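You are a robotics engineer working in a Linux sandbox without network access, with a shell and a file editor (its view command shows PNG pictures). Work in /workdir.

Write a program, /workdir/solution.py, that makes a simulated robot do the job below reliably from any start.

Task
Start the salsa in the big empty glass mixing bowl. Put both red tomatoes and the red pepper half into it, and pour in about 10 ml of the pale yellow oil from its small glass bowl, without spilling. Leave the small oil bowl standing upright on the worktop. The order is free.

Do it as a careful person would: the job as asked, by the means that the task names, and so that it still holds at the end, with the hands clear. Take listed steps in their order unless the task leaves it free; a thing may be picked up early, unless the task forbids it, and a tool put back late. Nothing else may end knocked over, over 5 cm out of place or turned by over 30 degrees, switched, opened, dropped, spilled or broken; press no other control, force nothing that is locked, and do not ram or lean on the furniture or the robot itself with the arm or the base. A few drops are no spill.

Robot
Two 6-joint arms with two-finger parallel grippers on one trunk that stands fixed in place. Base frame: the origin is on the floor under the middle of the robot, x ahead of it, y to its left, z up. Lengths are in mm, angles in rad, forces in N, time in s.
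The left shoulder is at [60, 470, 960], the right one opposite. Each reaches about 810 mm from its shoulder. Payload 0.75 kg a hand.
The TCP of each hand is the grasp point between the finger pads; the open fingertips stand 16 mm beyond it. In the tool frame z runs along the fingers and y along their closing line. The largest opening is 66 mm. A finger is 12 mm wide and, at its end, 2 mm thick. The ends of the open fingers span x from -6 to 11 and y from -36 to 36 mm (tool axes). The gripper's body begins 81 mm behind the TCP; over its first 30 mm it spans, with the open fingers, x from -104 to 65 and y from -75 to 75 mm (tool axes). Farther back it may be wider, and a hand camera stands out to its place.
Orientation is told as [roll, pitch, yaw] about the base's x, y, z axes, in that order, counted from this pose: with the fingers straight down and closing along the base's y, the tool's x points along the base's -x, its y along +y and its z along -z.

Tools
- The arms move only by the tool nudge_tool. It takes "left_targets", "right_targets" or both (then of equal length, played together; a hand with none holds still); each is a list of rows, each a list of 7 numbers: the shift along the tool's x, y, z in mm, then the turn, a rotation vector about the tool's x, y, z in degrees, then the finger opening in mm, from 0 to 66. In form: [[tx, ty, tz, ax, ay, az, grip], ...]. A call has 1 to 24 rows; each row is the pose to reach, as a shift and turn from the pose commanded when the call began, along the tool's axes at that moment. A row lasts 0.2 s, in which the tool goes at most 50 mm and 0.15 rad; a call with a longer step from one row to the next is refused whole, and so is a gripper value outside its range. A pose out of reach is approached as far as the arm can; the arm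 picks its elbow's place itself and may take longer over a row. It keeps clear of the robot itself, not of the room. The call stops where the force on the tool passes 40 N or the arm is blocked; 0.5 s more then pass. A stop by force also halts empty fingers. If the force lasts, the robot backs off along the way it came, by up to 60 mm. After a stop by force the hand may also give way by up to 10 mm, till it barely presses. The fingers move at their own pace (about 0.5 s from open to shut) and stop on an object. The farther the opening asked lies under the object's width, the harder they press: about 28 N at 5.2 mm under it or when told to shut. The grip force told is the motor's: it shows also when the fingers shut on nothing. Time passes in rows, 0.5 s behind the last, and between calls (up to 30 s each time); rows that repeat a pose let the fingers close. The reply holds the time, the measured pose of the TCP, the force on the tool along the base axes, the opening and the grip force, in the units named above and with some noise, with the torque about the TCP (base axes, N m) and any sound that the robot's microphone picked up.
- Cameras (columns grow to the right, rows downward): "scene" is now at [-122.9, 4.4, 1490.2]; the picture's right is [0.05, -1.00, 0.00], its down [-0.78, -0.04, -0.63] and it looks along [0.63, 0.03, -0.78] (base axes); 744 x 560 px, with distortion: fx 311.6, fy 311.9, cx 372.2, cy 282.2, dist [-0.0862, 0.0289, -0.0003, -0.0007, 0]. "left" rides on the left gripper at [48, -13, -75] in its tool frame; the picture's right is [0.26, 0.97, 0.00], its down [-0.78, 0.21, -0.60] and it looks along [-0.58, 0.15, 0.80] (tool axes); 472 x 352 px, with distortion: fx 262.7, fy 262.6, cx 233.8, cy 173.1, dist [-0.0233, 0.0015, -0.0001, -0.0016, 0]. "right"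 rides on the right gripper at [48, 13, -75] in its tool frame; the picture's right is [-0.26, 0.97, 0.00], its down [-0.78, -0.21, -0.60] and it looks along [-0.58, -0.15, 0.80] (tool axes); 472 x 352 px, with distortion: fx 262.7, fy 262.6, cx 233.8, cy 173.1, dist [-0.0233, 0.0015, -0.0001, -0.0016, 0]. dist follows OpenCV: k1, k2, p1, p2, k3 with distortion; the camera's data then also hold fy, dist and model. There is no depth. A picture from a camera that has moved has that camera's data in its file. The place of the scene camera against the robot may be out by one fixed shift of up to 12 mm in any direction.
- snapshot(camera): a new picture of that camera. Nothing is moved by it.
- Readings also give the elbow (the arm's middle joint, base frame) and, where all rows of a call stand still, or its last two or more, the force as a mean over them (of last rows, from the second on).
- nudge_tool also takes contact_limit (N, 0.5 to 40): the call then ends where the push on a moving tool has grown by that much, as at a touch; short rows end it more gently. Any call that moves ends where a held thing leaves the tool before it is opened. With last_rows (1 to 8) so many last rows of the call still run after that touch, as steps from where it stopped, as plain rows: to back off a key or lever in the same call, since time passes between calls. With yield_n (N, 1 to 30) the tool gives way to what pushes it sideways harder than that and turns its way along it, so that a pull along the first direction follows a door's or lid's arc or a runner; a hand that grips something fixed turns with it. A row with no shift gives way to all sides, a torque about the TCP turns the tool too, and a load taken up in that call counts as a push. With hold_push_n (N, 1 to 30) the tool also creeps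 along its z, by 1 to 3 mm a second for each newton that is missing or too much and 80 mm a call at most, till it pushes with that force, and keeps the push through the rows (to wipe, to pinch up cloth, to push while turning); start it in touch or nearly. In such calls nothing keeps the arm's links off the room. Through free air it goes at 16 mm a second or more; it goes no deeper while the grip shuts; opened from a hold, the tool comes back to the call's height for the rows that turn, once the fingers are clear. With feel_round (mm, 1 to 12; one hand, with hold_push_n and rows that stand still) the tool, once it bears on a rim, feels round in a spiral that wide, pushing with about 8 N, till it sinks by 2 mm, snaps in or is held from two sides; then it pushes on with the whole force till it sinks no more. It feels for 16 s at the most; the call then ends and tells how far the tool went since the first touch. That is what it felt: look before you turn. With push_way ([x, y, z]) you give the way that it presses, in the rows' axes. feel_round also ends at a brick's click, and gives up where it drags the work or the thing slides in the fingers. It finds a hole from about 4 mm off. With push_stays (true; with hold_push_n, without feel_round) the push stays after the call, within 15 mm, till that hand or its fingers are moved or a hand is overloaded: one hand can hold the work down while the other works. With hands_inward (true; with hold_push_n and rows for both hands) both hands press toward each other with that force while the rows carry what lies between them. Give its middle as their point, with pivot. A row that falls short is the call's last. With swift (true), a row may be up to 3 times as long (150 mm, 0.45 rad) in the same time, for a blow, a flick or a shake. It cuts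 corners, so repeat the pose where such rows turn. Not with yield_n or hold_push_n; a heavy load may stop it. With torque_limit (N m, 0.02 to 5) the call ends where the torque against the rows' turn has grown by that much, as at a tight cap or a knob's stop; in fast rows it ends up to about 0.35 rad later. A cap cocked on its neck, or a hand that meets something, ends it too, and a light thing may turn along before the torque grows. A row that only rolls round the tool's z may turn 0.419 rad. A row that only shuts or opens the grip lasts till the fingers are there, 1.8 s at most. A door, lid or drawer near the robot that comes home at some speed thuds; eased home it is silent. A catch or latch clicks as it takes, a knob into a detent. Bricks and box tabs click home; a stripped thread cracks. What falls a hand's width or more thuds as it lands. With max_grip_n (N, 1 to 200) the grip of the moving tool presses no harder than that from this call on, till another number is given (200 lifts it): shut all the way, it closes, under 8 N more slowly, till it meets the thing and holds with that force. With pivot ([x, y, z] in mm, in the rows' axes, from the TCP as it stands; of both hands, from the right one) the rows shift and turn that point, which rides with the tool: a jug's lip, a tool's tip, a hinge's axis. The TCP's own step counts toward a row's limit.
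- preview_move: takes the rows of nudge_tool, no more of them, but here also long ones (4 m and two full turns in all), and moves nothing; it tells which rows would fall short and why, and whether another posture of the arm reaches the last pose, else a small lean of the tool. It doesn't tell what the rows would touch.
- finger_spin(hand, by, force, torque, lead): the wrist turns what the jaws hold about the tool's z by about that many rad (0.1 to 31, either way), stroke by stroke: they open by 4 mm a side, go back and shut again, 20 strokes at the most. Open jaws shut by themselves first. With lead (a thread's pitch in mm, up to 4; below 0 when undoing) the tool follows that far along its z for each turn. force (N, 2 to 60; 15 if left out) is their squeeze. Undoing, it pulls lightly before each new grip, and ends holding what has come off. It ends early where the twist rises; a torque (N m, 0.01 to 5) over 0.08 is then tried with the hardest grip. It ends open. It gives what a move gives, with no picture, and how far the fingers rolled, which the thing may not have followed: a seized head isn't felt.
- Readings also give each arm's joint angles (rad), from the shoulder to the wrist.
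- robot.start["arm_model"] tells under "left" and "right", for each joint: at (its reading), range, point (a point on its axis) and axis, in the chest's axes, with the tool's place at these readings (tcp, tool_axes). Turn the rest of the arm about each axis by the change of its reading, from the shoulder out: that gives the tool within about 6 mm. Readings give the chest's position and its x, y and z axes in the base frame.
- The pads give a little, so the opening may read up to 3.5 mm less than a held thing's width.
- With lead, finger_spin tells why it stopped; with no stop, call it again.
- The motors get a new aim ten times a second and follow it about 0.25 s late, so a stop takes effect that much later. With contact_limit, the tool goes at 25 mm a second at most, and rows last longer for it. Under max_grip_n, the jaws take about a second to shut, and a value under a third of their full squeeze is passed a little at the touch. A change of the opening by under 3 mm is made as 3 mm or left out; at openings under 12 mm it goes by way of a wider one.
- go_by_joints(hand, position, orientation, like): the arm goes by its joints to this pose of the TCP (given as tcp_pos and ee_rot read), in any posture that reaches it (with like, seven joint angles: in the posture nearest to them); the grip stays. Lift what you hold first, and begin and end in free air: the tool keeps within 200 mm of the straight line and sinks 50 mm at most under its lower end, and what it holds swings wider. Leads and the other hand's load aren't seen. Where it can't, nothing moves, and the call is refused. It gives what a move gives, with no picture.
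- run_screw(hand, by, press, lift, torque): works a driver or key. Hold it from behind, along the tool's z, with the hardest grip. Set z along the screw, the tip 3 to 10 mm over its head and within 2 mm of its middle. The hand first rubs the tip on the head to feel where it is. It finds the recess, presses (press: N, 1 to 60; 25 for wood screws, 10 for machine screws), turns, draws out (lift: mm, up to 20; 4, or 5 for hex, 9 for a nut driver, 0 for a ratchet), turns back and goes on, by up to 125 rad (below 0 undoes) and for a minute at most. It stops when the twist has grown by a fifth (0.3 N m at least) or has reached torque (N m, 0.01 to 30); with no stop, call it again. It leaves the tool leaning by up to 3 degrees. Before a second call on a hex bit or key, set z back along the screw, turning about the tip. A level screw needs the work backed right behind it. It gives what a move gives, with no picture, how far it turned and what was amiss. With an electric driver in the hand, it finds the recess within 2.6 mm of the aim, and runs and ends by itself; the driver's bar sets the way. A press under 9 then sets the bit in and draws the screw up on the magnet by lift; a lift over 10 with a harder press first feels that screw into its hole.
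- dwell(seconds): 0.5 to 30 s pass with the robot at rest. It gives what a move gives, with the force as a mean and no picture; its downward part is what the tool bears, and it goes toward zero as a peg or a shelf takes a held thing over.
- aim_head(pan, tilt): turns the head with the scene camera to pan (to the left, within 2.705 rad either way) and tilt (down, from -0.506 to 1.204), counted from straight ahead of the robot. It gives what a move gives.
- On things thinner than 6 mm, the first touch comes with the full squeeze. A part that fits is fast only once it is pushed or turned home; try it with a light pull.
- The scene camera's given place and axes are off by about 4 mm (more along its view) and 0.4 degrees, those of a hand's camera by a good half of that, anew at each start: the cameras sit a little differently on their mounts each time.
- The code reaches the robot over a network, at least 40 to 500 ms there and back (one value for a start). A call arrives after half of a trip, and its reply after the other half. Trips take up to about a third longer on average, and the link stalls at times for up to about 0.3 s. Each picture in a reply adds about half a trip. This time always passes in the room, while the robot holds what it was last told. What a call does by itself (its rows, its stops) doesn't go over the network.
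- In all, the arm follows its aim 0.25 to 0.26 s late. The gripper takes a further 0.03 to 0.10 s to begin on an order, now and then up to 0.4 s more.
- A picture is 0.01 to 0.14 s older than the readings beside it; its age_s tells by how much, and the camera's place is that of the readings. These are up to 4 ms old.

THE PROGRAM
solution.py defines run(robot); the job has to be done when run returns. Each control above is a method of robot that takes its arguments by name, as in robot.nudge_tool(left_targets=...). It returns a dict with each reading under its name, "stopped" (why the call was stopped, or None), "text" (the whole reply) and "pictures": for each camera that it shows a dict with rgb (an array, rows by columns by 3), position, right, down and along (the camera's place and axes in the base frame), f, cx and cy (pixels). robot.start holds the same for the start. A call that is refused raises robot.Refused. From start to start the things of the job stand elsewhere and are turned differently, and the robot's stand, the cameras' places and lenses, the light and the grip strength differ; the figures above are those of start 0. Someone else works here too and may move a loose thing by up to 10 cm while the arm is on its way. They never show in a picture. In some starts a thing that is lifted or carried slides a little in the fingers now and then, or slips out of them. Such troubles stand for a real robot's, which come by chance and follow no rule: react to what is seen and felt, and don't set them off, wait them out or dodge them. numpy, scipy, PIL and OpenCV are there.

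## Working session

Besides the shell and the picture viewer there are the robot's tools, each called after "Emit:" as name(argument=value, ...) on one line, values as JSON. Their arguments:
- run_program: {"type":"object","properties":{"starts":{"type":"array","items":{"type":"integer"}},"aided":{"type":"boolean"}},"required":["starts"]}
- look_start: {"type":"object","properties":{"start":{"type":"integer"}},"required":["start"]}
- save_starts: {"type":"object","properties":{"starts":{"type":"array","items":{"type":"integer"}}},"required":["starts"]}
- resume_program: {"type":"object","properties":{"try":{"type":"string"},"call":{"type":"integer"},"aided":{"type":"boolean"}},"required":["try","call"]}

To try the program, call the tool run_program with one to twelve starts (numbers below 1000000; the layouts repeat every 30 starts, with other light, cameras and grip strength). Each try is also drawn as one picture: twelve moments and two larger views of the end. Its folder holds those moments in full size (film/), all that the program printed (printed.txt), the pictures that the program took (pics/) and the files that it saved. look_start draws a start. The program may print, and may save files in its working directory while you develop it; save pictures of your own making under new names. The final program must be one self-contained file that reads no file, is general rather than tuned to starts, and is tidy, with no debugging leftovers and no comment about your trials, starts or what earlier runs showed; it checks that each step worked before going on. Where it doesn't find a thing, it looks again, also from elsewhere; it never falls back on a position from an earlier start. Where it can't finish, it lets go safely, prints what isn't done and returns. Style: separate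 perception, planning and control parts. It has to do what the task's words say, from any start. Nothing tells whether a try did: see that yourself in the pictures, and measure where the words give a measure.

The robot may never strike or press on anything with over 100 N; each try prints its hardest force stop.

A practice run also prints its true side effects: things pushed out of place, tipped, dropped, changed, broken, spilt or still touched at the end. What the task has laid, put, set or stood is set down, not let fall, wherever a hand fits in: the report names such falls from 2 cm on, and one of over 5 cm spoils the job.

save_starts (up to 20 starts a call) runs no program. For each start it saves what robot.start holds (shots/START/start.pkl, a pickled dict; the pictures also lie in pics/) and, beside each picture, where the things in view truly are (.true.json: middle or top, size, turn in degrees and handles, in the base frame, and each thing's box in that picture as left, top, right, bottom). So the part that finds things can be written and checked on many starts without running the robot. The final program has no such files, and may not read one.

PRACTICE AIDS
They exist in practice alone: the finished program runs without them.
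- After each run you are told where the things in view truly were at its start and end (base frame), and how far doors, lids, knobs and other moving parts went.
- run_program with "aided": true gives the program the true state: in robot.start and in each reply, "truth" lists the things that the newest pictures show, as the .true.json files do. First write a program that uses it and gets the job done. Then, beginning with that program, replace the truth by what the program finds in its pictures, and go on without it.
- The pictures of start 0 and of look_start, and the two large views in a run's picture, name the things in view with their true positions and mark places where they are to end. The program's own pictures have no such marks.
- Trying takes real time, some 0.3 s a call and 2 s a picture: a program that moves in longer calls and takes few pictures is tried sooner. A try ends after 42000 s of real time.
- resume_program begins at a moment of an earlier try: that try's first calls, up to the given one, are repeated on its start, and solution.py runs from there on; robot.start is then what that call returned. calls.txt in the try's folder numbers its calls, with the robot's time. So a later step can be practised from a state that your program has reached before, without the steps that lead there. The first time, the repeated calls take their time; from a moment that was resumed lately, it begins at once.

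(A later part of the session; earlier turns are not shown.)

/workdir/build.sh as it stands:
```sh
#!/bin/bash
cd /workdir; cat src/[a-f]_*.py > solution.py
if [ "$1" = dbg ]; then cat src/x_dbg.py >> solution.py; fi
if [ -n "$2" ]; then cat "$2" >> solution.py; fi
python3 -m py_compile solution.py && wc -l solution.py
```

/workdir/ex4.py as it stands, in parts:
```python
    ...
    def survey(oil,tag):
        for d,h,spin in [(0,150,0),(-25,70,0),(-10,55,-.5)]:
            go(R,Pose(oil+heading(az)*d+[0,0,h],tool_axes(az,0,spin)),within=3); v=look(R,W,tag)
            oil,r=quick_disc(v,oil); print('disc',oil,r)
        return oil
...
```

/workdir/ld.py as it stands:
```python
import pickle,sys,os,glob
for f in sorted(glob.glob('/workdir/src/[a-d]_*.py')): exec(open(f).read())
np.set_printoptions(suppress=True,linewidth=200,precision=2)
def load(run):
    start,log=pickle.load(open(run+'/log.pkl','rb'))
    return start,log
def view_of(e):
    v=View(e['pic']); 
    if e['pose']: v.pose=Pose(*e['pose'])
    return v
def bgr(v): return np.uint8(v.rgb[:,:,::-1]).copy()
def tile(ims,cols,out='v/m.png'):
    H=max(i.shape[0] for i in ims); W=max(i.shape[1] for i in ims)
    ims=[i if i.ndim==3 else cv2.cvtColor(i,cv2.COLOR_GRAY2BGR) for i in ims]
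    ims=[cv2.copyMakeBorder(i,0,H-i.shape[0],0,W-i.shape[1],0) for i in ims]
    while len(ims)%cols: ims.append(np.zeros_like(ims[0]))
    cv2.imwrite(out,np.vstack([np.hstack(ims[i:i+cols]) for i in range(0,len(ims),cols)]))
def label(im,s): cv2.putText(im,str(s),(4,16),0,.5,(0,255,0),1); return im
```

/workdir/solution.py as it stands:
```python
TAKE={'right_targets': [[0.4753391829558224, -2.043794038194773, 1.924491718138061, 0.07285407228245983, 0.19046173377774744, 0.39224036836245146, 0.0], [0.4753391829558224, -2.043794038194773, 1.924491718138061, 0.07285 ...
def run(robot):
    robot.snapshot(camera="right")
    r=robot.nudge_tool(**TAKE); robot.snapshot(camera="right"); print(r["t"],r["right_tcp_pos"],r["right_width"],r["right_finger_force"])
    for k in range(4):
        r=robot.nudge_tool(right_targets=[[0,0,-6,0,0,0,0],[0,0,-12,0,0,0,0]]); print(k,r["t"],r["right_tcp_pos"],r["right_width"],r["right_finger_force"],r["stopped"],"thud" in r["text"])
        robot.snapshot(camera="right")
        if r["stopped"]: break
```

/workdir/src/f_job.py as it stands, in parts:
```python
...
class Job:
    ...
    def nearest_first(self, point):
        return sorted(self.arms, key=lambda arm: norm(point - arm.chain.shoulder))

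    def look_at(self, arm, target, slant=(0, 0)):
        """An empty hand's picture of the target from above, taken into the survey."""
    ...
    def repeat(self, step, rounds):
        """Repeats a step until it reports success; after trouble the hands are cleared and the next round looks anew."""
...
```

```bash
cd /workdir; cat src/f_job.py
```

```text
# ---------------------------------------------------------------- control: the job

OIL_WANTED = 10.0
GENTLE_GRIP, PINCH_GRIP = 4.5, 25.0
SLANTS = [(0, 0), (0, 0), (0.25, 0), (-0.2, 0.15), (0, -0.25), (0, 0.25)]


def planned(plan, what):
    if plan is None:
        raise Trouble(f"no way was found to {what}")
    return plan


class Job:
    def __init__(self, robot):
        self.robot = robot
        self.arms = [Arm(robot, "right"), Arm(robot, "left")]
        self.survey = None
        self.oil_arm, self.oil_radii, self.close_radii, self.oil_standing = None, [], [], True
        self.tipped, self.extra_tilt = False, 0.0
        self.put_in, self.attempts = 0, []

    # ------------------------------------------------------------ looking

    def park(self):
        for arm in self.arms:
            arm.park()

    def room(self, without=None):
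        lumps = [(thing.centre, 25, TOP + 46) if thing.kind == "tomato" else (thing.centre, 36, TOP + 31)
                 for thing in self.survey.vegetables]
        if self.survey.oil is not None:
            lumps.append((self.survey.oil, 43, TOP + SMALL_HEIGHT))
        room = Room(self.survey.bowl, lumps)
        return room if without is None else room.without(without)

    def nearest_first(self, point):
        return sorted(self.arms, key=lambda arm: norm(point - arm.chain.shoulder))

    def look_at(self, arm, target, slant=(0, 0)):
        """An empty hand's picture of the target from above, taken into the survey."""
        arm.withdraw()
        arm.grip = OPEN
        room = None if self.survey.bowl is None else self.room()
        arm.travel(planned(arm.planner.viewpoint(room, target, slant), "look at a spot"))
        view = arm.look(self.survey.worktop)
        self.survey.update(view)
        return view

    def search(self, found):
        """Looks from the head, then from each hand all over the worktop, until found() is true."""
        self.park()
        for _ in range(2):
            self.survey.update()
            if found():
                return True
        for arm in self.arms:
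            for x, y in ((350, 350), (560, 350), (520, 130), (350, 110)):
                self.look_at(arm, np.array([x, -y * arm.mirror, TOP]))
                if found():
                    self.park()
                    return True
            arm.park()
        return False

    def get_bearings(self):
        """Maps the worktop and looks for the mixing bowl. Tells whether it was found."""
        self.park()
        self.survey = Survey(self.robot)
        for arm in self.arms:
            arm.look(self.survey.worktop)
        return self.search(lambda: self.survey.bowl is not None)

    # ------------------------------------------------------------ carrying

    def enter_bowl(self, arm, plan):
        """Takes the load along the way in of plan(), and plans anew if the mixing bowl is moved. Returns the plan."""
        for _ in range(5):
            bowl, chosen = self.survey.bowl, plan()
            arm.travel(chosen.way_in[0])
            arm.look(self.survey.worktop)
            if not self.survey.update(holding=arm.holds) or norm(self.survey.bowl - bowl) > 7:
                continue
            arm.descend(*chosen.way_in[1:], step=10, swing=0.03, within=2.5)
            self.survey.update(holding=arm.holds)
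            if norm(self.survey.bowl - bowl) <= 7:
                return chosen
            arm.withdraw()
        raise Trouble("the mixing bowl was not seen standing still")

    def put_down(self, arm):
        """Sets what the hand holds back on the worktop, and takes the hand away."""
        arm.withdraw()
        name, grasp = arm.holds, arm.grasp
        grasp = arm.planner.put_back(self.room(without=grasp.place()), grasp) or grasp
        arm.travel(grasp.way_out[2])
        arm.look(self.survey.worktop)
        arm.descend(grasp.way_out[1], step=12, within=2)
        arm.descend(grasp.pose, step=3)
        arm.let_go(grasp.opening)
        if name == "oil bowl":
            self.survey.oil = at_height(grasp.place(), TOP + 15)
        arm.way_back = grasp.way_in[::-1]
        arm.withdraw()

    # ------------------------------------------------------------ the oil

    def oil_in_bowl(self, gauging):
        return oil_volume(self.oil_radii[gauging] / self.oil_arm.calibration.scale())

    def oil_poured(self):
        return self.oil_in_bowl(0) - self.oil_in_bowl(-1) if self.oil_radii else 0.0

    def gauge_oil(self, arm):
        """Measures the oil in the standing small bowl, and returns the bowl's foot."""
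        readings = []
        for slant in SLANTS:
            view = self.look_at(arm, self.survey.oil, slant)
            result = measure_oil(view, self.survey.oil, arm.calibration.scale())
            if result and view.located:
                foot = result[0]
                self.survey.oil = foot + 15 * UP
                readings = [reading for reading in readings if norm(reading[0] - foot) < 4]
                if unit(view.pose.p - foot)[2] > 0.88:
                    readings.append(result)
            if sum(share > 0.8 for _, _, share in readings) >= 2:
                break
        if not readings:
            if not self.oil_radii:
                self.survey.not_oil.append(self.survey.oil)
                self.survey.oil = None
            raise Trouble("the oil could not be measured")
        feet, radii, shares = zip(*readings)
        self.oil_radii.append(np.average(radii, weights=np.array(shares) ** 8))
        self.oil_standing = True
        return feet[-1]

    def pouring_tilt(self):
        radius = np.mean(self.oil_radii[:1] + self.close_radii[:2]) / self.oil_arm.calibration.scale()
        return pouring_tilt(oil_volume(radius) - OIL_WANTED) + self.extra_tilt

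    def pinch_oil_bowl(self, arm, foot):
        """Takes the small bowl by its wall, and returns its pose on the tool."""
        grasp = planned(arm.planner.pinch(self.room(without=foot), foot, self.pouring_tilt()), "take the oil bowl")
        arm.grip = grasp.opening
        arm.travel(grasp.way_in[0])
        for pose, step, within, allowed in zip(grasp.way_in[1:], (16, 8), (2, 1.2), (4, 3)):
            arm.descend(pose, step=step, within=within)
            result = measure_oil(arm.look(self.survey.worktop), foot, arm.calibration.scale(), self.oil_radii[-1])
            if result is None or norm(result[0] - foot) > allowed:
                raise Trouble("the oil bowl is no longer where it was")
            if len(self.oil_radii) == 1:
                self.close_radii.append(result[1])
        arm.take("oil bowl", grasp, PINCH_GRIP, 1, 9)
        held = arm.pose.inverse() @ Pose(foot, np.eye(3))
        arm.grasp = Grasp(grasp.way_in[:2] + [arm.pose], grasp.way_out, grasp.opening, held.outer(SMALL_BOWL_SHAPE))
        arm.way_back, self.oil_standing = grasp.way_out, False
        arm.go(grasp.way_out[1], step=6, swing=0.02)
        arm.withdraw()
        return held

    def tip_oil_bowl(self, arm, held):
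        """Carries the held bowl over the mixing bowl, tilts it till it keeps what it should, and rights it again."""
        pour = self.enter_bowl(arm, lambda: planned(
            arm.planner.pour(self.room(without=self.survey.oil), arm.pose, held, self.pouring_tilt()), "pour"))
        try:
            arm.follow(pour.tipping(self.pouring_tilt()))
        except Blocked:
            arm.go(pour.pose(Pour.READY), step=10, swing=0.08)
            raise
        self.tipped = True

    def pour_oil(self):
        """One round of gauging and pouring. Tells whether enough oil is in."""
        if self.survey.oil is None and not self.search(lambda: self.survey.oil is not None):
            raise Trouble("the oil bowl was not found")
        arm = self.oil_arm = self.nearest_first(self.survey.oil)[0]
        foot = self.gauge_oil(arm)
        if self.oil_poured() > OIL_WANTED - 2:
            return True
        if self.tipped:
            self.tipped, self.extra_tilt = False, self.extra_tilt + 0.011 * min(OIL_WANTED - 2 - self.oil_poured(), 4)
        self.tip_oil_bowl(arm, self.pinch_oil_bowl(arm, foot))
        self.put_down(arm)
        return False

    # ------------------------------------------------------------ the vegetables

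    def choose_arms(self, thing, contents):
        """The arm that takes the thing, and the one that can lay it low into the mixing bowl."""
        room, routes = self.room(without=thing.centre), []
        for taker in self.nearest_first(thing.centre):
            grasp = taker.planner.grasp_vegetable(room, thing)
            others = [arm for arm in self.arms if arm is not taker and thing.kind == "tomato"]
            for layer in [taker] + others if grasp else []:
                release = layer.planner.release(room, room.bowl + contents, grasp.shape, OPEN)
                if release and release.fall < 20 and layer is taker:
                    return taker, layer
                if release:
                    routes.append((release.fall + 12 * (layer is not taker), taker, layer))
        return planned(min(routes, key=lambda route: route[0], default=None), f"move the {thing.kind}")[1:]

    def take_vegetable(self, arm, thing):
        for slant in SLANTS[1:4]:
            view = self.look_at(arm, thing.centre, slant)
            near = [other for other in find_vegetables(view) if norm(other.centre - thing.centre) < 25]
            if near and view.located:
                break
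        else:
            raise Trouble(f"the {thing.kind} is no longer where it was")
        thing = near[0]
        grasp = planned(arm.planner.grasp_vegetable(self.room(without=thing.centre), thing), f"take the {thing.kind}")
        arm.travel(grasp.way_in[0])
        arm.descend(grasp.way_in[1], step=16, within=2)
        grasp = grasp.shifted(self.offset(arm, thing.kind, grasp.pose.outer(grasp.shape), 8))
        arm.descend(grasp.pose, step=8, within=1.5)
        self.offset(arm, thing.kind, grasp.pose.outer(grasp.shape), 9)
        arm.take(thing.kind, grasp, GENTLE_GRIP, 25, OPEN - 1)
        self.survey.vegetables = [other for other in self.survey.vegetables if norm(other.centre - thing.centre) > 35]
        arm.way_back = grasp.way_out
        arm.withdraw()

    def offset(self, arm, kind, points, allowed):
        """How far the hand's camera sees a vegetable from the points at which it is expected."""
        shift = vegetable_shift(arm.look(self.survey.worktop), points)
        if shift is None or norm(shift) > allowed:
            raise Trouble(f"the {kind} is no longer where it was")
        return shift

    def hand_over(self, giver, taker):
        """Passes a tomato to the hand that reaches better into the mixing bowl."""
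        ball = giver.grasp.shape.mean(0)
        offer, take = planned(giver.planner.meeting(taker.planner, self.survey.bowl, ball), "pass the tomato on")
        grasp = planned(taker.planner.free_place(self.room()), "lay the tomato aside if need be")
        giver.travel(offer)
        giver.look(self.survey.worktop)
        giver.go(offer, within=2)
        taker.travel(take.shifted(-70 * take.R[:, 2]))
        taker.look(self.survey.worktop)
        taker.descend(take.shifted(-45 * take.R[:, 2]), step=12, within=2)
        giver.read(taker.reply)
        tomato = giver.pose.outer(giver.grasp.shape)
        tomato += self.offset(taker, "tomato", tomato, 14)
        taker.descend(take.shifted(tomato.mean(0) - take.outer(BALL)), step=8, within=1.5)
        self.offset(taker, "tomato", tomato, 8)
        taker.take("tomato", grasp, GENTLE_GRIP, 35, 56)
        taker.way_back, giver.way_back = [], [offer, offer.shifted(-70 * offer.R[:, 2])]
        giver.let_go(OPEN)
        giver.park()

    def lay_in_bowl(self, arm, contents):
        opening = min(OPEN, round(arm.width) + 14)
        release = self.enter_bowl(arm, lambda: planned(
            arm.planner.release(self.room(), self.survey.bowl + contents, arm.grasp.shape, opening), "reach into the bowl"))
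        arm.descend(release.pose, step=6, within=3)
        arm.let_go(opening)
        arm.withdraw()

    def add_vegetable(self):
        """One round of looking and moving a vegetable. Tells whether none is left outside the bowl."""
        if not self.search(lambda: self.survey.vegetables or self.put_in >= 3) or not self.survey.vegetables:
            return True
        thing = min(self.survey.vegetables, key=lambda thing: (
            sum(norm(thing.centre - place) < 40 for place in self.attempts) // 2, thing.kind != "tomato", thing.centre[0]))
        self.attempts.append(thing.centre)
        area, balls = bowl_contents(self.survey.scene, self.survey.bowl)
        contents = np.reshape(balls, (-1, 3))
        taker, layer = self.choose_arms(thing, contents)
        self.take_vegetable(taker, thing)
        try:
            if layer is not taker:
                self.hand_over(taker, layer)
            self.lay_in_bowl(layer, contents)
        finally:
            self.clear_hands()
            self.put_in += bowl_contents(self.survey.scene, self.survey.bowl)[0] > area + 500
        return False

    # ------------------------------------------------------------ the whole

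    def clear_hands(self):
        """Sets down whatever is held, takes both hands out of the way and looks again."""
        for arm in sorted(self.arms, key=lambda arm: arm.holds is not None):
            for _ in range(4):
                try:
                    if arm.holds:
                        self.put_down(arm)
                    arm.park()
                    break
                except (Trouble, self.robot.Refused):
                    arm.way_back = [arm.pose, arm.planner.raised(arm.pose, hand_shape(OPEN, arm.mirror))]
        if self.survey:
            self.survey.update()

    def repeat(self, step, rounds):
        """Repeats a step until it reports success; after trouble the hands are cleared and the next round looks anew."""
        for _ in range(rounds):
            try:
                if step():
                    return True
            except (Trouble, self.robot.Refused) as trouble:
                print(f"Trying again: {trouble}.")
                self.clear_hands()
            if any(arm.holds for arm in self.arms):
                break
        return False

    def left_to_do(self):
        left = [f"the {arm.holds} could not be set down" for arm in self.arms if arm.holds]
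        left += [f"a {thing.kind} lies outside the bowl" for thing in self.survey.vegetables]
        if self.put_in + len(self.survey.vegetables) < 3:
            left.append(f"only {self.put_in} of the three vegetables were seen to go in")
        if not self.oil_standing:
            left.append("the oil bowl was not seen standing again, so the oil that went in is not known")
        elif abs(self.oil_poured() - OIL_WANTED) > 3:
            left.append(f"{self.oil_poured():.0f} ml of oil went in instead of {OIL_WANTED:.0f}")
        return left


def run(robot):
    job = Job(robot)
    if not job.repeat(job.get_bearings, 2):
        print("Not done: the mixing bowl was not found.")
        return
    job.repeat(job.pour_oil, 7)
    job.repeat(job.add_vegetable, 10)
    job.clear_hands()
    left = job.left_to_do()
    print("Not done: " + "; ".join(left) + "." if left else f"Done, with {job.oil_poured():.1f} ml of oil.")
```

```bash
cd /workdir; ls runs/075_start68 runs/075_start68/pics | head -60; cat runs/075_start68/log.txt | head -60; cat t62.py; cat t60.py; cat show.py
```

```text
runs/075_start68:
calls.txt
film
film.png
pics
printed.txt
solution.py

runs/075_start68/pics:
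143_right.json
143_right.png
144_right.json
144_right.png
146_right.json
146_right.png
148_right.json
148_right.png
150_right.json
150_right.png
152_right.json
152_right.png
154_right.json
154_right.png
from ld import *
import re
ims=[]
for run in sys.argv[1:]:
    start,log=load(run)
    for e in log:
        if 'pic' in e and e.get('side')!='scene' and e['tag'].endswith('take_vegetable/look_at'):
            v=view_of(e); mid=v.on_plane(np.array([234.,80]),TOP+22)
            ps=[t for t in find_vegetables(v) if t.kind!='tomato' and norm(t.centre-mid)<40]
            if not ps: continue
            t=ps[0]; S=4
            pts=plane_grid(t.centre-45,t.centre+45,1/S,TOP+PEPPER_HEIGHT)
            im=np.uint8(v.sample(v.rgb,pts,cv2.INTER_CUBIC).clip(0,255)[:,:,::-1]).copy()
            P=lambda p:(int((p[1]-t.centre[1]+45)*S),int((p[0]-t.centre[0]+45)*S))
            cv2.polylines(im,[np.array([P(p) for p in t.outline])],True,(255,255,0),1)
            sp=sorted(spans(t),key=lambda s:s[2])
            shown=[]
            for m,a,c in sp:
                if all(abs(np.sin(a-b))>0.4 for b in shown):
                    shown.append(a); d=(t.outline-m)@heading(a); o=(t.outline-m)@heading(a+np.pi/2); w=np.ptp(d[abs(o)<6])
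                    cv2.line(im,P(m-33*heading(a)),P(m+33*heading(a)),(0,255,0),1); cv2.putText(im,'%.1f w%.0f'%(c,w),P(m+20*heading(a)),0,.5,(255,255,255),1)
            ims.append(label(im,'%s %d'%(run[-2:],e['n'])))
tile(ims,5)
from ld import *
import re
# pepper grasps: last offset picture and the picture over the bowl
ims=[]
for run in sys.argv[1:]:
    start,log=load(run); log=[e for e in log if 'pic' in e and e.get('side')!='scene']
    txt=open(run+'/log.txt').read() if os.path.exists(run+'/log.txt') else open(run+'/printed.txt').read()
    for m in re.finditer(r'\[(\d+)\] TAKE pepper half ([\d.]+)',txt):
        n=int(m.group(1)); a=[e for e in log if e['n']<n][-1]; b=[e for e in log if e['n']>n][:1]
        for e in [a]+b:
            im=bgr(view_of(e))[0:260,40:400]; im=cv2.resize(im,None,fx=.8,fy=.8,interpolation=cv2.INTER_AREA)
            ims.append(label(im,'%s %d w%s %.1f'%(run[5:].replace('_start','/'),e['n'],m.group(2),e['width'])))
tile(ims,6)
from ld import *
import re
# show.py run scale cols regex
start,log=load(sys.argv[1]); sc=float(sys.argv[2])
tile([label(cv2.resize(e['pic']['rgb'][:,:,::-1].copy(),None,fx=sc,fy=sc,interpolation=cv2.INTER_CUBIC if sc>1 else cv2.INTER_AREA),f"{e['n']} {e['tag']}") for e in log if "pic" in e and re.search(sys.argv[4],f"{e['n']} {e['tag']}")],int(sys.argv[3]))cat: runs/075_start68/log.txt: No such file or directory
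```

```bash
cd /workdir; grep -n -i -E "pepper|TAKE|TEXT|Trying" runs/074_start68/log.txt | head -60; ls runs | tail -30; df -h /workdir | tail -1
```

```text
20:[17] TAKE oil bowl 2.3 32.6
53:[48 91s] go take_vegetable l [ 397.  213. 1037.] lean 0.15 sp 134 calls 1 err [-0.3 -1.7 -3.6] [0.5 0.2 0.3] w 66.0 F 19
54:[50 94s] go take_vegetable l [397. 213. 980.] lean 0.15 sp 165 calls 2 err [-0.1  0.3 -1.6] [0.1 0.3 0.2] w 66.0 F 10
57:[55 102s] go take_vegetable l [403. 207. 928.] lean 0.15 sp 180 calls 4 err [-1.1 -0.8 -0.6] [-0.   0.2  0.3] w 66.0 F 6
60:[57] TAKE tomato 50.1 0.8
61:[58 107s] go take_vegetable l [ 403.  207. 1047.] lean 0.15 sp 122 calls 1 err [-1.6  1.  -2.5] [ 0.2  0.9 -0.4] w 48.3 F 10
80:[78 141s] go take_vegetable l [ 466.  300. 1034.] lean 0.00 sp 93 calls 1 err [ 3.4 -0.  -5.8] [0.2 0.6 0.3] w 66.0 F 22
81:[79 144s] go take_vegetable l [466. 300. 980.] lean 0.00 sp 122 calls 1 err [ 0.3 -0.3 -1. ] [-0.   0.1 -0.4] w 66.0 F 7
84:[81 147s] go take_vegetable l [466. 300. 928.] lean 0.00 sp 142 calls 1 err [-0.9 -0.1  1. ] [ 0.1  0.3 -0.2] w 66.0 F 7
87:[83] TAKE tomato 49.0 2.2
88:[84 152s] go take_vegetable l [ 466.  300. 1046.] lean 0.00 sp 86 calls 1 err [-2.6 -0.9  1.5] [0.2 0.4 0.3] w 47.4 F 10
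107:[100 184s] go take_vegetable r [ 433. -168. 1034.] lean 0.00 sp 51 calls 1 err [-0.4  0.3  2. ] [-0.  -0.4  0.1] w 66.0 F 6
108:[101 186s] go take_vegetable r [ 433. -168.  978.] lean 0.00 sp 76 calls 1 err [-0.7  0.8  0.6] [ 0.3  0.2 -0.5] w 66.0 F 8
111:Trying again: the pepper half is no longer where it was.
121:[110 203s] go take_vegetable r [ 426. -220. 1034.] lean 0.00 sp 82 calls 1 err [ 1.4  2.5 -9.2] [-0.8  0.8  0.2] w 66.0 F 22
122:[111 205s] go take_vegetable r [ 426. -220.  978.] lean 0.00 sp 110 calls 1 err [-0.6 -0.1 -0.3] [-0.1  0.1 -0. ] w 66.0 F 19
125:[114 210s] go take_vegetable r [ 427. -221.  926.] lean 0.00 sp 130 calls 2 err [-0.3 -0.8 -0.6] [-0.3  0.1  0. ] w 66.0 F 16
128:[116] TAKE pepper half 52.0 2.4
129:  [117] TEXT stopped in row 7 (right hand): the held thing left the tool; the commanded pose is now the measured one
131:Trying again: the pepper half slipped out of the right hand.
141:[126 233s] go take_vegetable r [ 423. -225. 1034.] lean 0.00 sp 86 calls 1 err [ 0.4  5.2 -6.7] [-0.1  0.7  0.3] w 65.8 F 21
142:[127 235s] go take_vegetable r [ 423. -225.  978.] lean 0.00 sp 115 calls 1 err [-0.5 -1.2 -0.7] [-0.2  0.   0.1] w 65.8 F 9
145:[130 239s] go take_vegetable r [ 423. -225.  926.] lean 0.00 sp 135 calls 2 err [-0.4  0.4  0.1] [ 0.1  0.  -0.2] w 65.8 F 3
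148:[132] TAKE pepper half 53.8 3.2
149:  [133] TEXT stopped in row 6 (right hand): the held thing left the tool; the commanded pose is now the measured one
151:Trying again: the pepper half slipped out of the right hand.
161:[142 263s] go take_vegetable r [ 417. -219. 1034.] lean 0.00 sp 87 calls 1 err [ 0.6  4.2 -3.9] [-0.1  0.3  0.3] w 65.8 F 21
162:[143 265s] go take_vegetable r [ 417. -219.  978.] lean 0.00 sp 115 calls 1 err [0.1 0.5 1.1] [-0.1  0.  -0.4] w 65.8 F 7
165:[145 268s] go take_vegetable r [ 417. -219.  926.] lean 0.00 sp 137 calls 1 err [-0.5 -0.3 -0.4] [-0.  -0.1 -0.4] w 65.8 F 7
168:[147] TAKE pepper half 55.7 10.1
169:[148 273s] go take_vegetable r [ 417. -219. 1043.] lean 0.00 sp 84 calls 1 err [-3.4  0.4 -0.4] [-0.3  0.8  0.5] w 55.4 F 9
184:POURED [28.8, 19.8] [28.9, 28.7] ['the pepper half is no longer where it was', 'the pepper half slipped out of the right hand', 'the pepper half slipped out of the right hand']
068_start61
068_start63
068_start66
068_start69
068_start73
069_start61
070_start61
071_start60
071_start62
071_start64
071_start67
071_start75
071_start76
071_start80
071_start81
072_start62
073_start62
074_start65
074_start68
074_start70
074_start71
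074_start72
074_start74
074_start77
074_start78
074_start79
074_start83
074_start84
074_start85
075_start68
/dev/vda        252G  2.7G   79G   4% /
```

```bash
cd /workdir; cat runs/075_start68/printed.txt | head -40; python3 - <<'E'
import cv2,glob,numpy as np
fs=sorted(glob.glob('runs/075_start68/pics/*.png'))
ims=[cv2.imread(f) for f in fs]
for i,f in zip(ims,fs): cv2.putText(i,f[-13:],(5,15),0,.5,(0,255,255),1)
while len(ims)%3: ims.append(ims[0]*0)
cv2.imwrite('v/m.png',np.vstack([np.hstack(ims[i:i+3]) for i in range(0,len(ims),3)]))
E
```

```text
211.5 [422.9, -219.0, 924.8] 52.0 1.8
0 213.5 [419.4, -220.9, 927.8] 49.0 2.7 None False
1 215.5 [420.9, -219.1, 936.9] 47.1 2.5 None False
2 217.5 [421.2, -218.4, 946.1] 43.5 1.5 None False
3 219.1 [421.0, -218.6, 954.9] 42.3 0.6 None False
```

View /workdir/v/m.png

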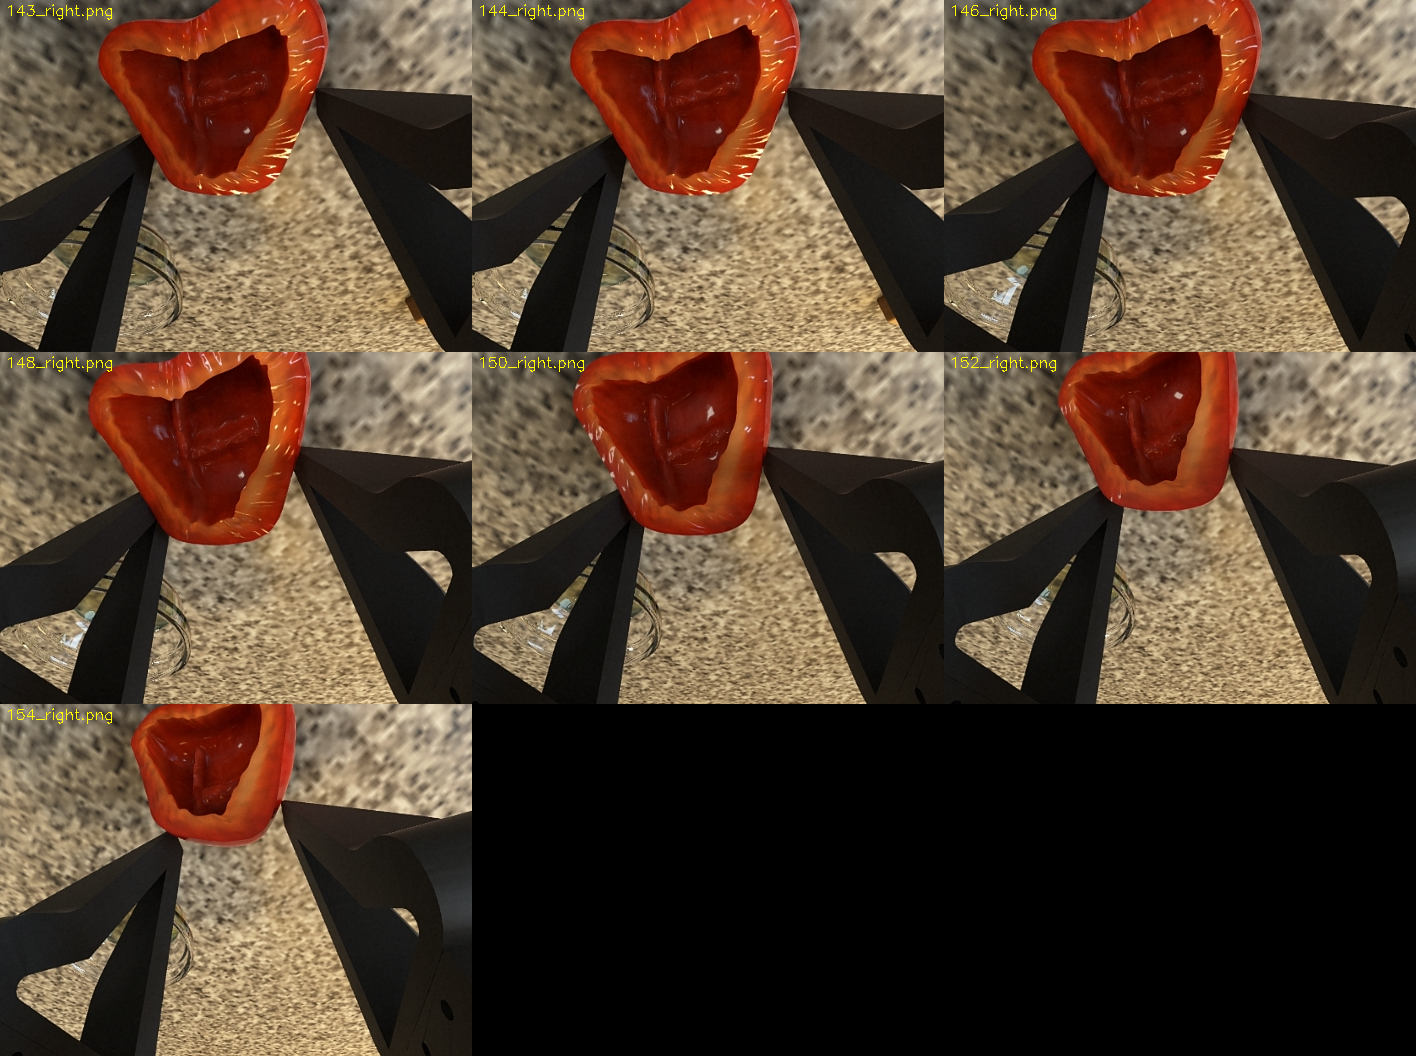

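```bash
cd /workdir; cat ld.py; ls runs/07[14]*/log.pkl 2>/dev/null; python3 t62.py $(ls -d runs/074_*) ; grep -h "TAKE pepper" runs/07[14]*/log.txt
```

```text
import pickle,sys,os,glob
for f in sorted(glob.glob('/workdir/src/[a-d]_*.py')): exec(open(f).read())
np.set_printoptions(suppress=True,linewidth=200,precision=2)
def load(run):
    start,log=pickle.load(open(run+'/log.pkl','rb'))
    return start,log
def view_of(e):
    v=View(e['pic']); 
    if e['pose']: v.pose=Pose(*e['pose'])
    return v
def bgr(v): return np.uint8(v.rgb[:,:,::-1]).copy()
def tile(ims,cols,out='v/m.png'):
    H=max(i.shape[0] for i in ims); W=max(i.shape[1] for i in ims)
    ims=[i if i.ndim==3 else cv2.cvtColor(i,cv2.COLOR_GRAY2BGR) for i in ims]
    ims=[cv2.copyMakeBorder(i,0,H-i.shape[0],0,W-i.shape[1],0) for i in ims]
    while len(ims)%cols: ims.append(np.zeros_like(ims[0]))
    cv2.imwrite(out,np.vstack([np.hstack(ims[i:i+cols]) for i in range(0,len(ims),cols)]))
def label(im,s): cv2.putText(im,str(s),(4,16),0,.5,(0,255,0),1); return im
[101] TAKE pepper half 51.4 0.1
[103] TAKE pepper half 53.8 3.8
[148] TAKE pepper half 55.6 8.2
[164] TAKE pepper half 54.0 6.6
[118] TAKE pepper half 53.1 6.0
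[125] TAKE pepper half 55.6 4.9
[145] TAKE pepper half 52.2 4.1
[153] TAKE pepper half 55.3 4.1
[105] TAKE pepper half 54.8 6.1
[106] TAKE pepper half 52.5 4.4
[116] TAKE pepper half 52.0 2.4
[132] TAKE pepper half 53.8 3.2
[147] TAKE pepper half 55.7 10.1
[112] TAKE pepper half 54.4 8.5
[103] TAKE pepper half 54.0 3.9
[99] TAKE pepper half 54.0 2.9
[143] TAKE pepper half 55.1 3.1
[161] TAKE pepper half 54.4 5.0
[113] TAKE pepper half 53.6 7.1
[134] TAKE pepper half 54.0 6.0
[121] TAKE pepper half 57.5 4.6
[107] TAKE pepper half 54.1 4.1
[101] TAKE pepper half 55.7 4.4
[126] TAKE pepper half 54.1 5.0Traceback (most recent call last):
  File "/workdir/t62.py", line 5, in <module>
    start,log=load(run)
              ~~~~^^^^^
  File "/workdir/ld.py", line 5, in load
    start,log=pickle.load(open(run+'/log.pkl','rb'))
                          ~~~~^^^^^^^^^^^^^^^^^^^^^
FileNotFoundError: [Errno 2] No such file or directory: 'runs/074_start65/log.pkl'
```

View /workdir/v/m.png

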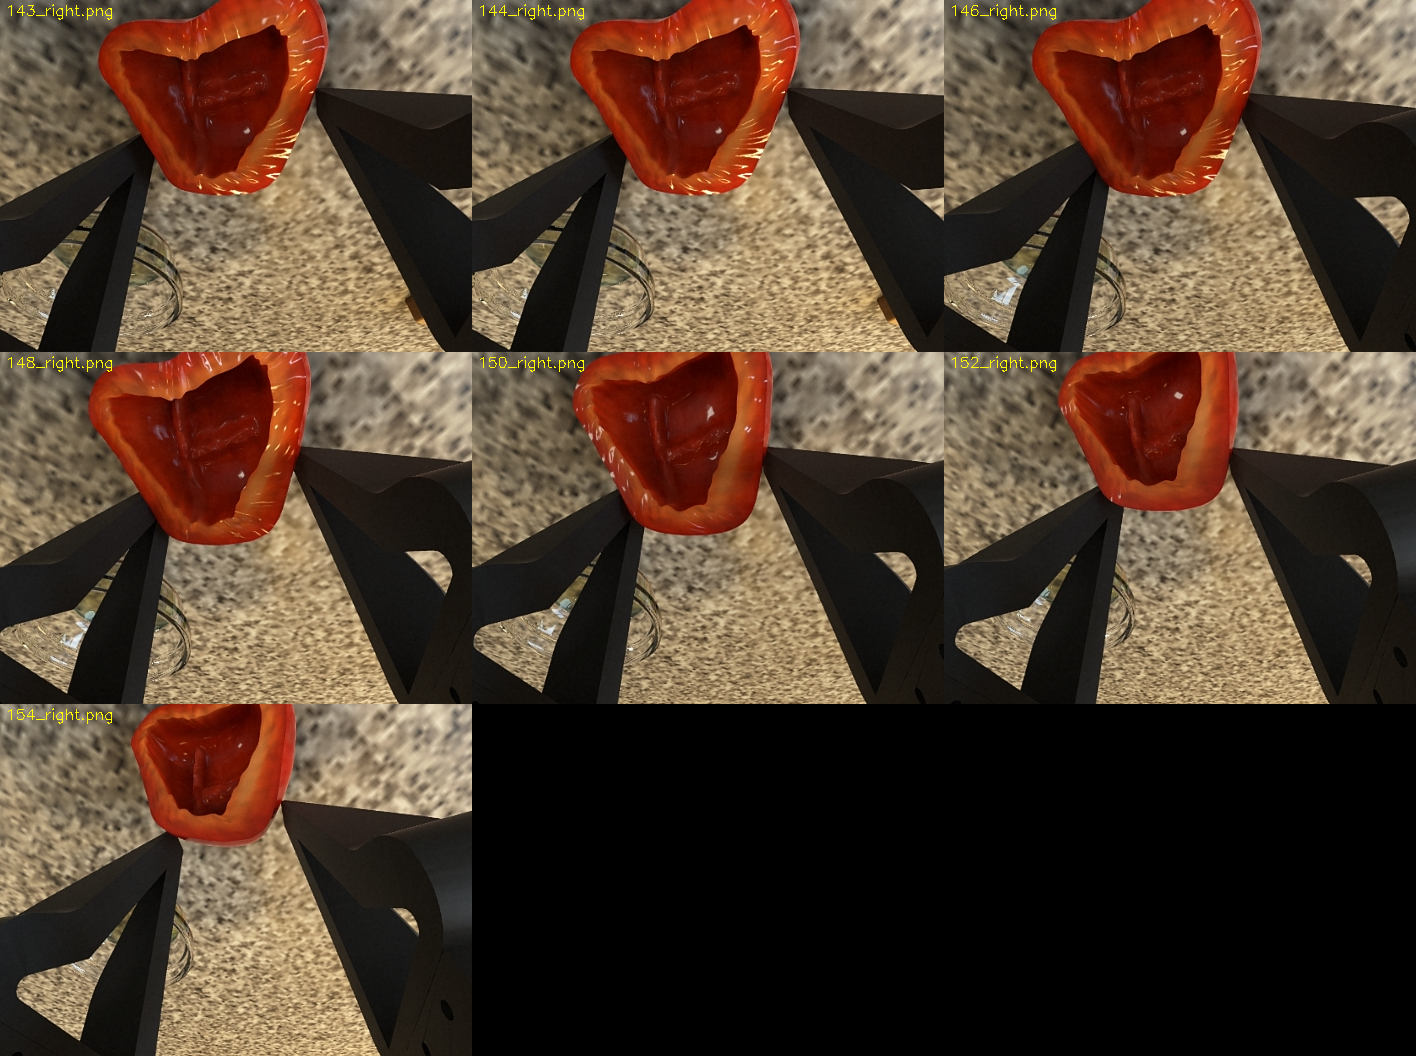

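```bash
cd /workdir; cat > xp.py <<'E'

def _run(robot):
    job=Job(robot)
    job.repeat(job.get_bearings,2)
    thing=[t for t in job.survey.vegetables if t.kind!='tomato'][0]
    arm=job.nearest_first(thing.centre)[0]
    def take_vegetable():
        for slant in SLANTS[1:3]: job.look_at(arm,thing.centre,slant)
    take_vegetable()
E
./build.sh dbg xp.py; sed -i "s/e\['tag'\].endswith('take_vegetable\/look_at')/e['tag'].endswith('look_at')/" t62.py
```

```text
1667 solution.py
```

Emit:
run_program(starts=[68,26,27,28,29])

```text
start 68: the program ran to its end; ended at 13 s after 11 calls; force stops 0; side effects: none; picture: runs/076_start68/film.png
truly, at the start (base frame, mm): tomato middle [399.0, 215.0, 923.0]; glass mixing bowl middle [407.0, 55.0, 949.0], turned 90.0 degrees; tomato middle [461.0, 306.0, 921.0]; red pepper half middle [418.0, -155.0, 916.0], turned -61.0 degrees; oil bowl middle [413.0, -314.0, 919.0], turned 74.0 degrees; speckled worktop top [690.0, 0.0, 900.0], turned -90.0 degrees; teaspoon middle [410.0, 700.0, 907.0], turned -82.0 degrees; pastry brush middle [490.0, 720.0, 906.0], turned -75.0 degrees; kitchen scale middle [490.0, -720.0, 909.0], turned -86.0 degrees; kitchen scale tare button middle [408.0, -781.0, 919.0], slid to -0.0 (shut 0.0, open 2.0)
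truly, at the end (base frame, mm): tomato middle [399.0, 215.0, 923.0]; glass mixing bowl middle [407.0, 55.0, 949.0], turned 90.0 degrees; tomato middle [461.0, 306.0, 921.0]; red pepper half middle [418.0, -155.0, 916.0], turned -61.0 degrees; oil bowl middle [413.0, -314.0, 919.0], turned 74.0 degrees; speckled worktop top [690.0, 0.0, 900.0], turned -90.0 degrees; pepper bowl middle [637.0, -158.0, 937.0], turned -90.0 degrees; stock cube middle [629.0, -94.0, 923.0], turned -90.0 degrees; paprika bowl middle [696.0, -93.0, 937.0], turned -90.0 degrees; chopping board middle [698.0, -50.0, 909.0], turned -78.0 degrees; teaspoon middle [410.0, 700.0, 907.0], turned -82.0 degrees; yellow pepper half middle [707.0, -1.0, 933.0], turned -162.0 degrees; spring onion middle [685.0, 44.0, 922.0], turned -159.0 degrees; spring onion middle [697.0, 30.0, 922.0], turned -152.0 degrees; spring onion middle [681.0, 67.0, 923.0], turned -162.0 degrees; salt bowl middle [777.0, -123.0, 937.0], turned -90.0 degrees
truly, parts that move: kitchen scale tare button slides from 0 (shut) to 2 (open) mm: -0 at the start, -0 to -0 on the way, -0 at the end

start 26: the program ran to its end; ended at 13 s after 12 calls; force stops 0; side effects: none; picture: runs/076_start26/film.png
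truly, at the start (base frame, mm): tomato middle [452.0, 254.0, 923.0]; glass mixing bowl middle [494.0, -7.0, 949.0], turned 102.0 degrees; tomato middle [552.0, 197.0, 921.0]; red pepper half middle [451.0, -300.0, 916.0], turned -23.0 degrees; oil bowl middle [614.0, -215.0, 919.0], turned 103.0 degrees; speckled worktop top [840.0, 0.0, 900.0], turned -90.0 degrees; teaspoon middle [560.0, 700.0, 907.0], turned -82.0 degrees
truly, at the end (base frame, mm): tomato middle [452.0, 254.0, 923.0]; glass mixing bowl middle [494.0, -7.0, 949.0], turned 102.0 degrees; tomato middle [552.0, 197.0, 921.0]; red pepper half middle [451.0, -300.0, 916.0], turned -23.0 degrees; oil bowl middle [614.0, -215.0, 919.0], turned 103.0 degrees; speckled worktop top [840.0, 0.0, 900.0], turned -90.0 degrees; pepper bowl middle [787.0, -158.0, 937.0], turned -90.0 degrees; teaspoon middle [560.0, 700.0, 907.0], turned -82.0 degrees; stock cube middle [779.0, -95.0, 923.0], turned -90.0 degrees

start 27: the program ran to its end; ended at 14 s after 11 calls; force stops 0; side effects: none; picture: runs/076_start27/film.png
truly, at the start (base frame, mm): tomato middle [470.0, 243.0, 923.0]; glass mixing bowl middle [413.0, -58.0, 949.0], turned -80.0 degrees; tomato middle [547.0, 240.0, 921.0]; red pepper half middle [347.0, -274.0, 916.0], turned 126.0 degrees; oil bowl middle [481.0, -354.0, 919.0], turned -114.0 degrees; speckled worktop top [740.0, -50.0, 900.0], turned -90.0 degrees; teaspoon middle [460.0, 650.0, 907.0], turned -82.0 degrees; pastry brush middle [540.0, 670.0, 906.0], turned -75.0 degrees
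truly, at the end (base frame, mm): tomato middle [470.0, 243.0, 923.0]; glass mixing bowl middle [413.0, -58.0, 949.0], turned -80.0 degrees; tomato middle [547.0, 240.0, 921.0]; red pepper half middle [347.0, -274.0, 916.0], turned 126.0 degrees; oil bowl middle [481.0, -354.0, 919.0], turned -114.0 degrees; speckled worktop top [740.0, -50.0, 900.0], turned -90.0 degrees; teaspoon middle [460.0, 650.0, 907.0], turned -82.0 degrees; pepper bowl middle [687.0, -208.0, 937.0], turned -90.0 degrees; stock cube middle [679.0, -144.0, 923.0], turned -90.0 degrees; pastry brush middle [540.0, 670.0, 906.0], turned -75.0 degrees; paprika bowl middle [746.0, -143.0, 937.0], turned -90.0 degrees

start 28: the program ran to its end; ended at 15 s after 12 calls; force stops 0; side effects: none; picture: runs/076_start28/film.png
truly, at the start (base frame, mm): tomato middle [382.0, 246.0, 923.0]; glass mixing bowl middle [412.0, -38.0, 949.0], turned 28.0 degrees; tomato middle [477.0, 215.0, 921.0]; red pepper half middle [339.0, -320.0, 916.0], turned -88.0 degrees; oil bowl middle [481.0, -351.0, 919.0], turned 61.0 degrees; speckled worktop top [740.0, -50.0, 900.0], turned -90.0 degrees; teaspoon middle [460.0, 650.0, 907.0], turned -82.0 degrees; pastry brush middle [540.0, 670.0, 906.0], turned -75.0 degrees
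truly, at the end (base frame, mm): tomato middle [382.0, 246.0, 923.0]; glass mixing bowl middle [412.0, -38.0, 949.0], turned 28.0 degrees; tomato middle [477.0, 215.0, 921.0]; red pepper half middle [339.0, -320.0, 916.0], turned -88.0 degrees; oil bowl middle [481.0, -351.0, 919.0], turned 61.0 degrees; speckled worktop top [740.0, -50.0, 900.0], turned -90.0 degrees; teaspoon middle [460.0, 650.0, 907.0], turned -82.0 degrees; pepper bowl middle [687.0, -208.0, 937.0], turned -90.0 degrees; pastry brush middle [540.0, 670.0, 906.0], turned -75.0 degrees; stock cube middle [679.0, -145.0, 923.0], turned -90.0 degrees

start 29: the program ran to its end; ended at 12 s after 11 calls; force stops 0; side effects: none; picture: runs/076_start29/film.png
truly, at the start (base frame, mm): tomato middle [346.0, 271.0, 923.0]; glass mixing bowl middle [332.0, 60.0, 949.0], turned -178.0 degrees; tomato middle [470.0, 217.0, 921.0]; red pepper half middle [346.0, -219.0, 916.0], turned -93.0 degrees; oil bowl middle [454.0, -116.0, 919.0], turned 81.0 degrees; speckled worktop top [690.0, 50.0, 900.0], turned -90.0 degrees; kitchen scale tare button middle [408.0, -731.0, 919.0], slid to -0.0 (shut 0.0, open 2.0); kitchen scale middle [490.0, -670.0, 909.0], turned -86.0 degrees; teaspoon middle [410.0, 750.0, 907.0], turned -82.0 degrees; pastry brush middle [490.0, 770.0, 906.0], turned -75.0 degrees
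truly, at the end (base frame, mm): tomato middle [346.0, 271.0, 923.0]; glass mixing bowl middle [332.0, 60.0, 949.0], turned -178.0 degrees; tomato middle [470.0, 217.0, 921.0]; red pepper half middle [346.0, -219.0, 916.0], turned -93.0 degrees; oil bowl middle [454.0, -116.0, 919.0], turned 81.0 degrees; speckled worktop top [690.0, 50.0, 900.0], turned -90.0 degrees; pepper bowl middle [637.0, -108.0, 937.0], turned -90.0 degrees; stock cube middle [629.0, -44.0, 923.0], turned -90.0 degrees; teaspoon middle [410.0, 750.0, 907.0], turned -82.0 degrees; paprika bowl middle [696.0, -43.0, 937.0], turned -90.0 degrees; pastry brush middle [490.0, 770.0, 906.0], turned -75.0 degrees; chopping board middle [698.0, 0.0, 909.0], turned -78.0 degrees
truly, parts that move: kitchen scale tare button slides from 0 (shut) to 2 (open) mm: -0 at the start, -0 to -0 on the way, -0 at the end
```

```bash
cd /workdir; python3 t62.py $(ls -d runs/076_*)
```

```text
(no output)
```

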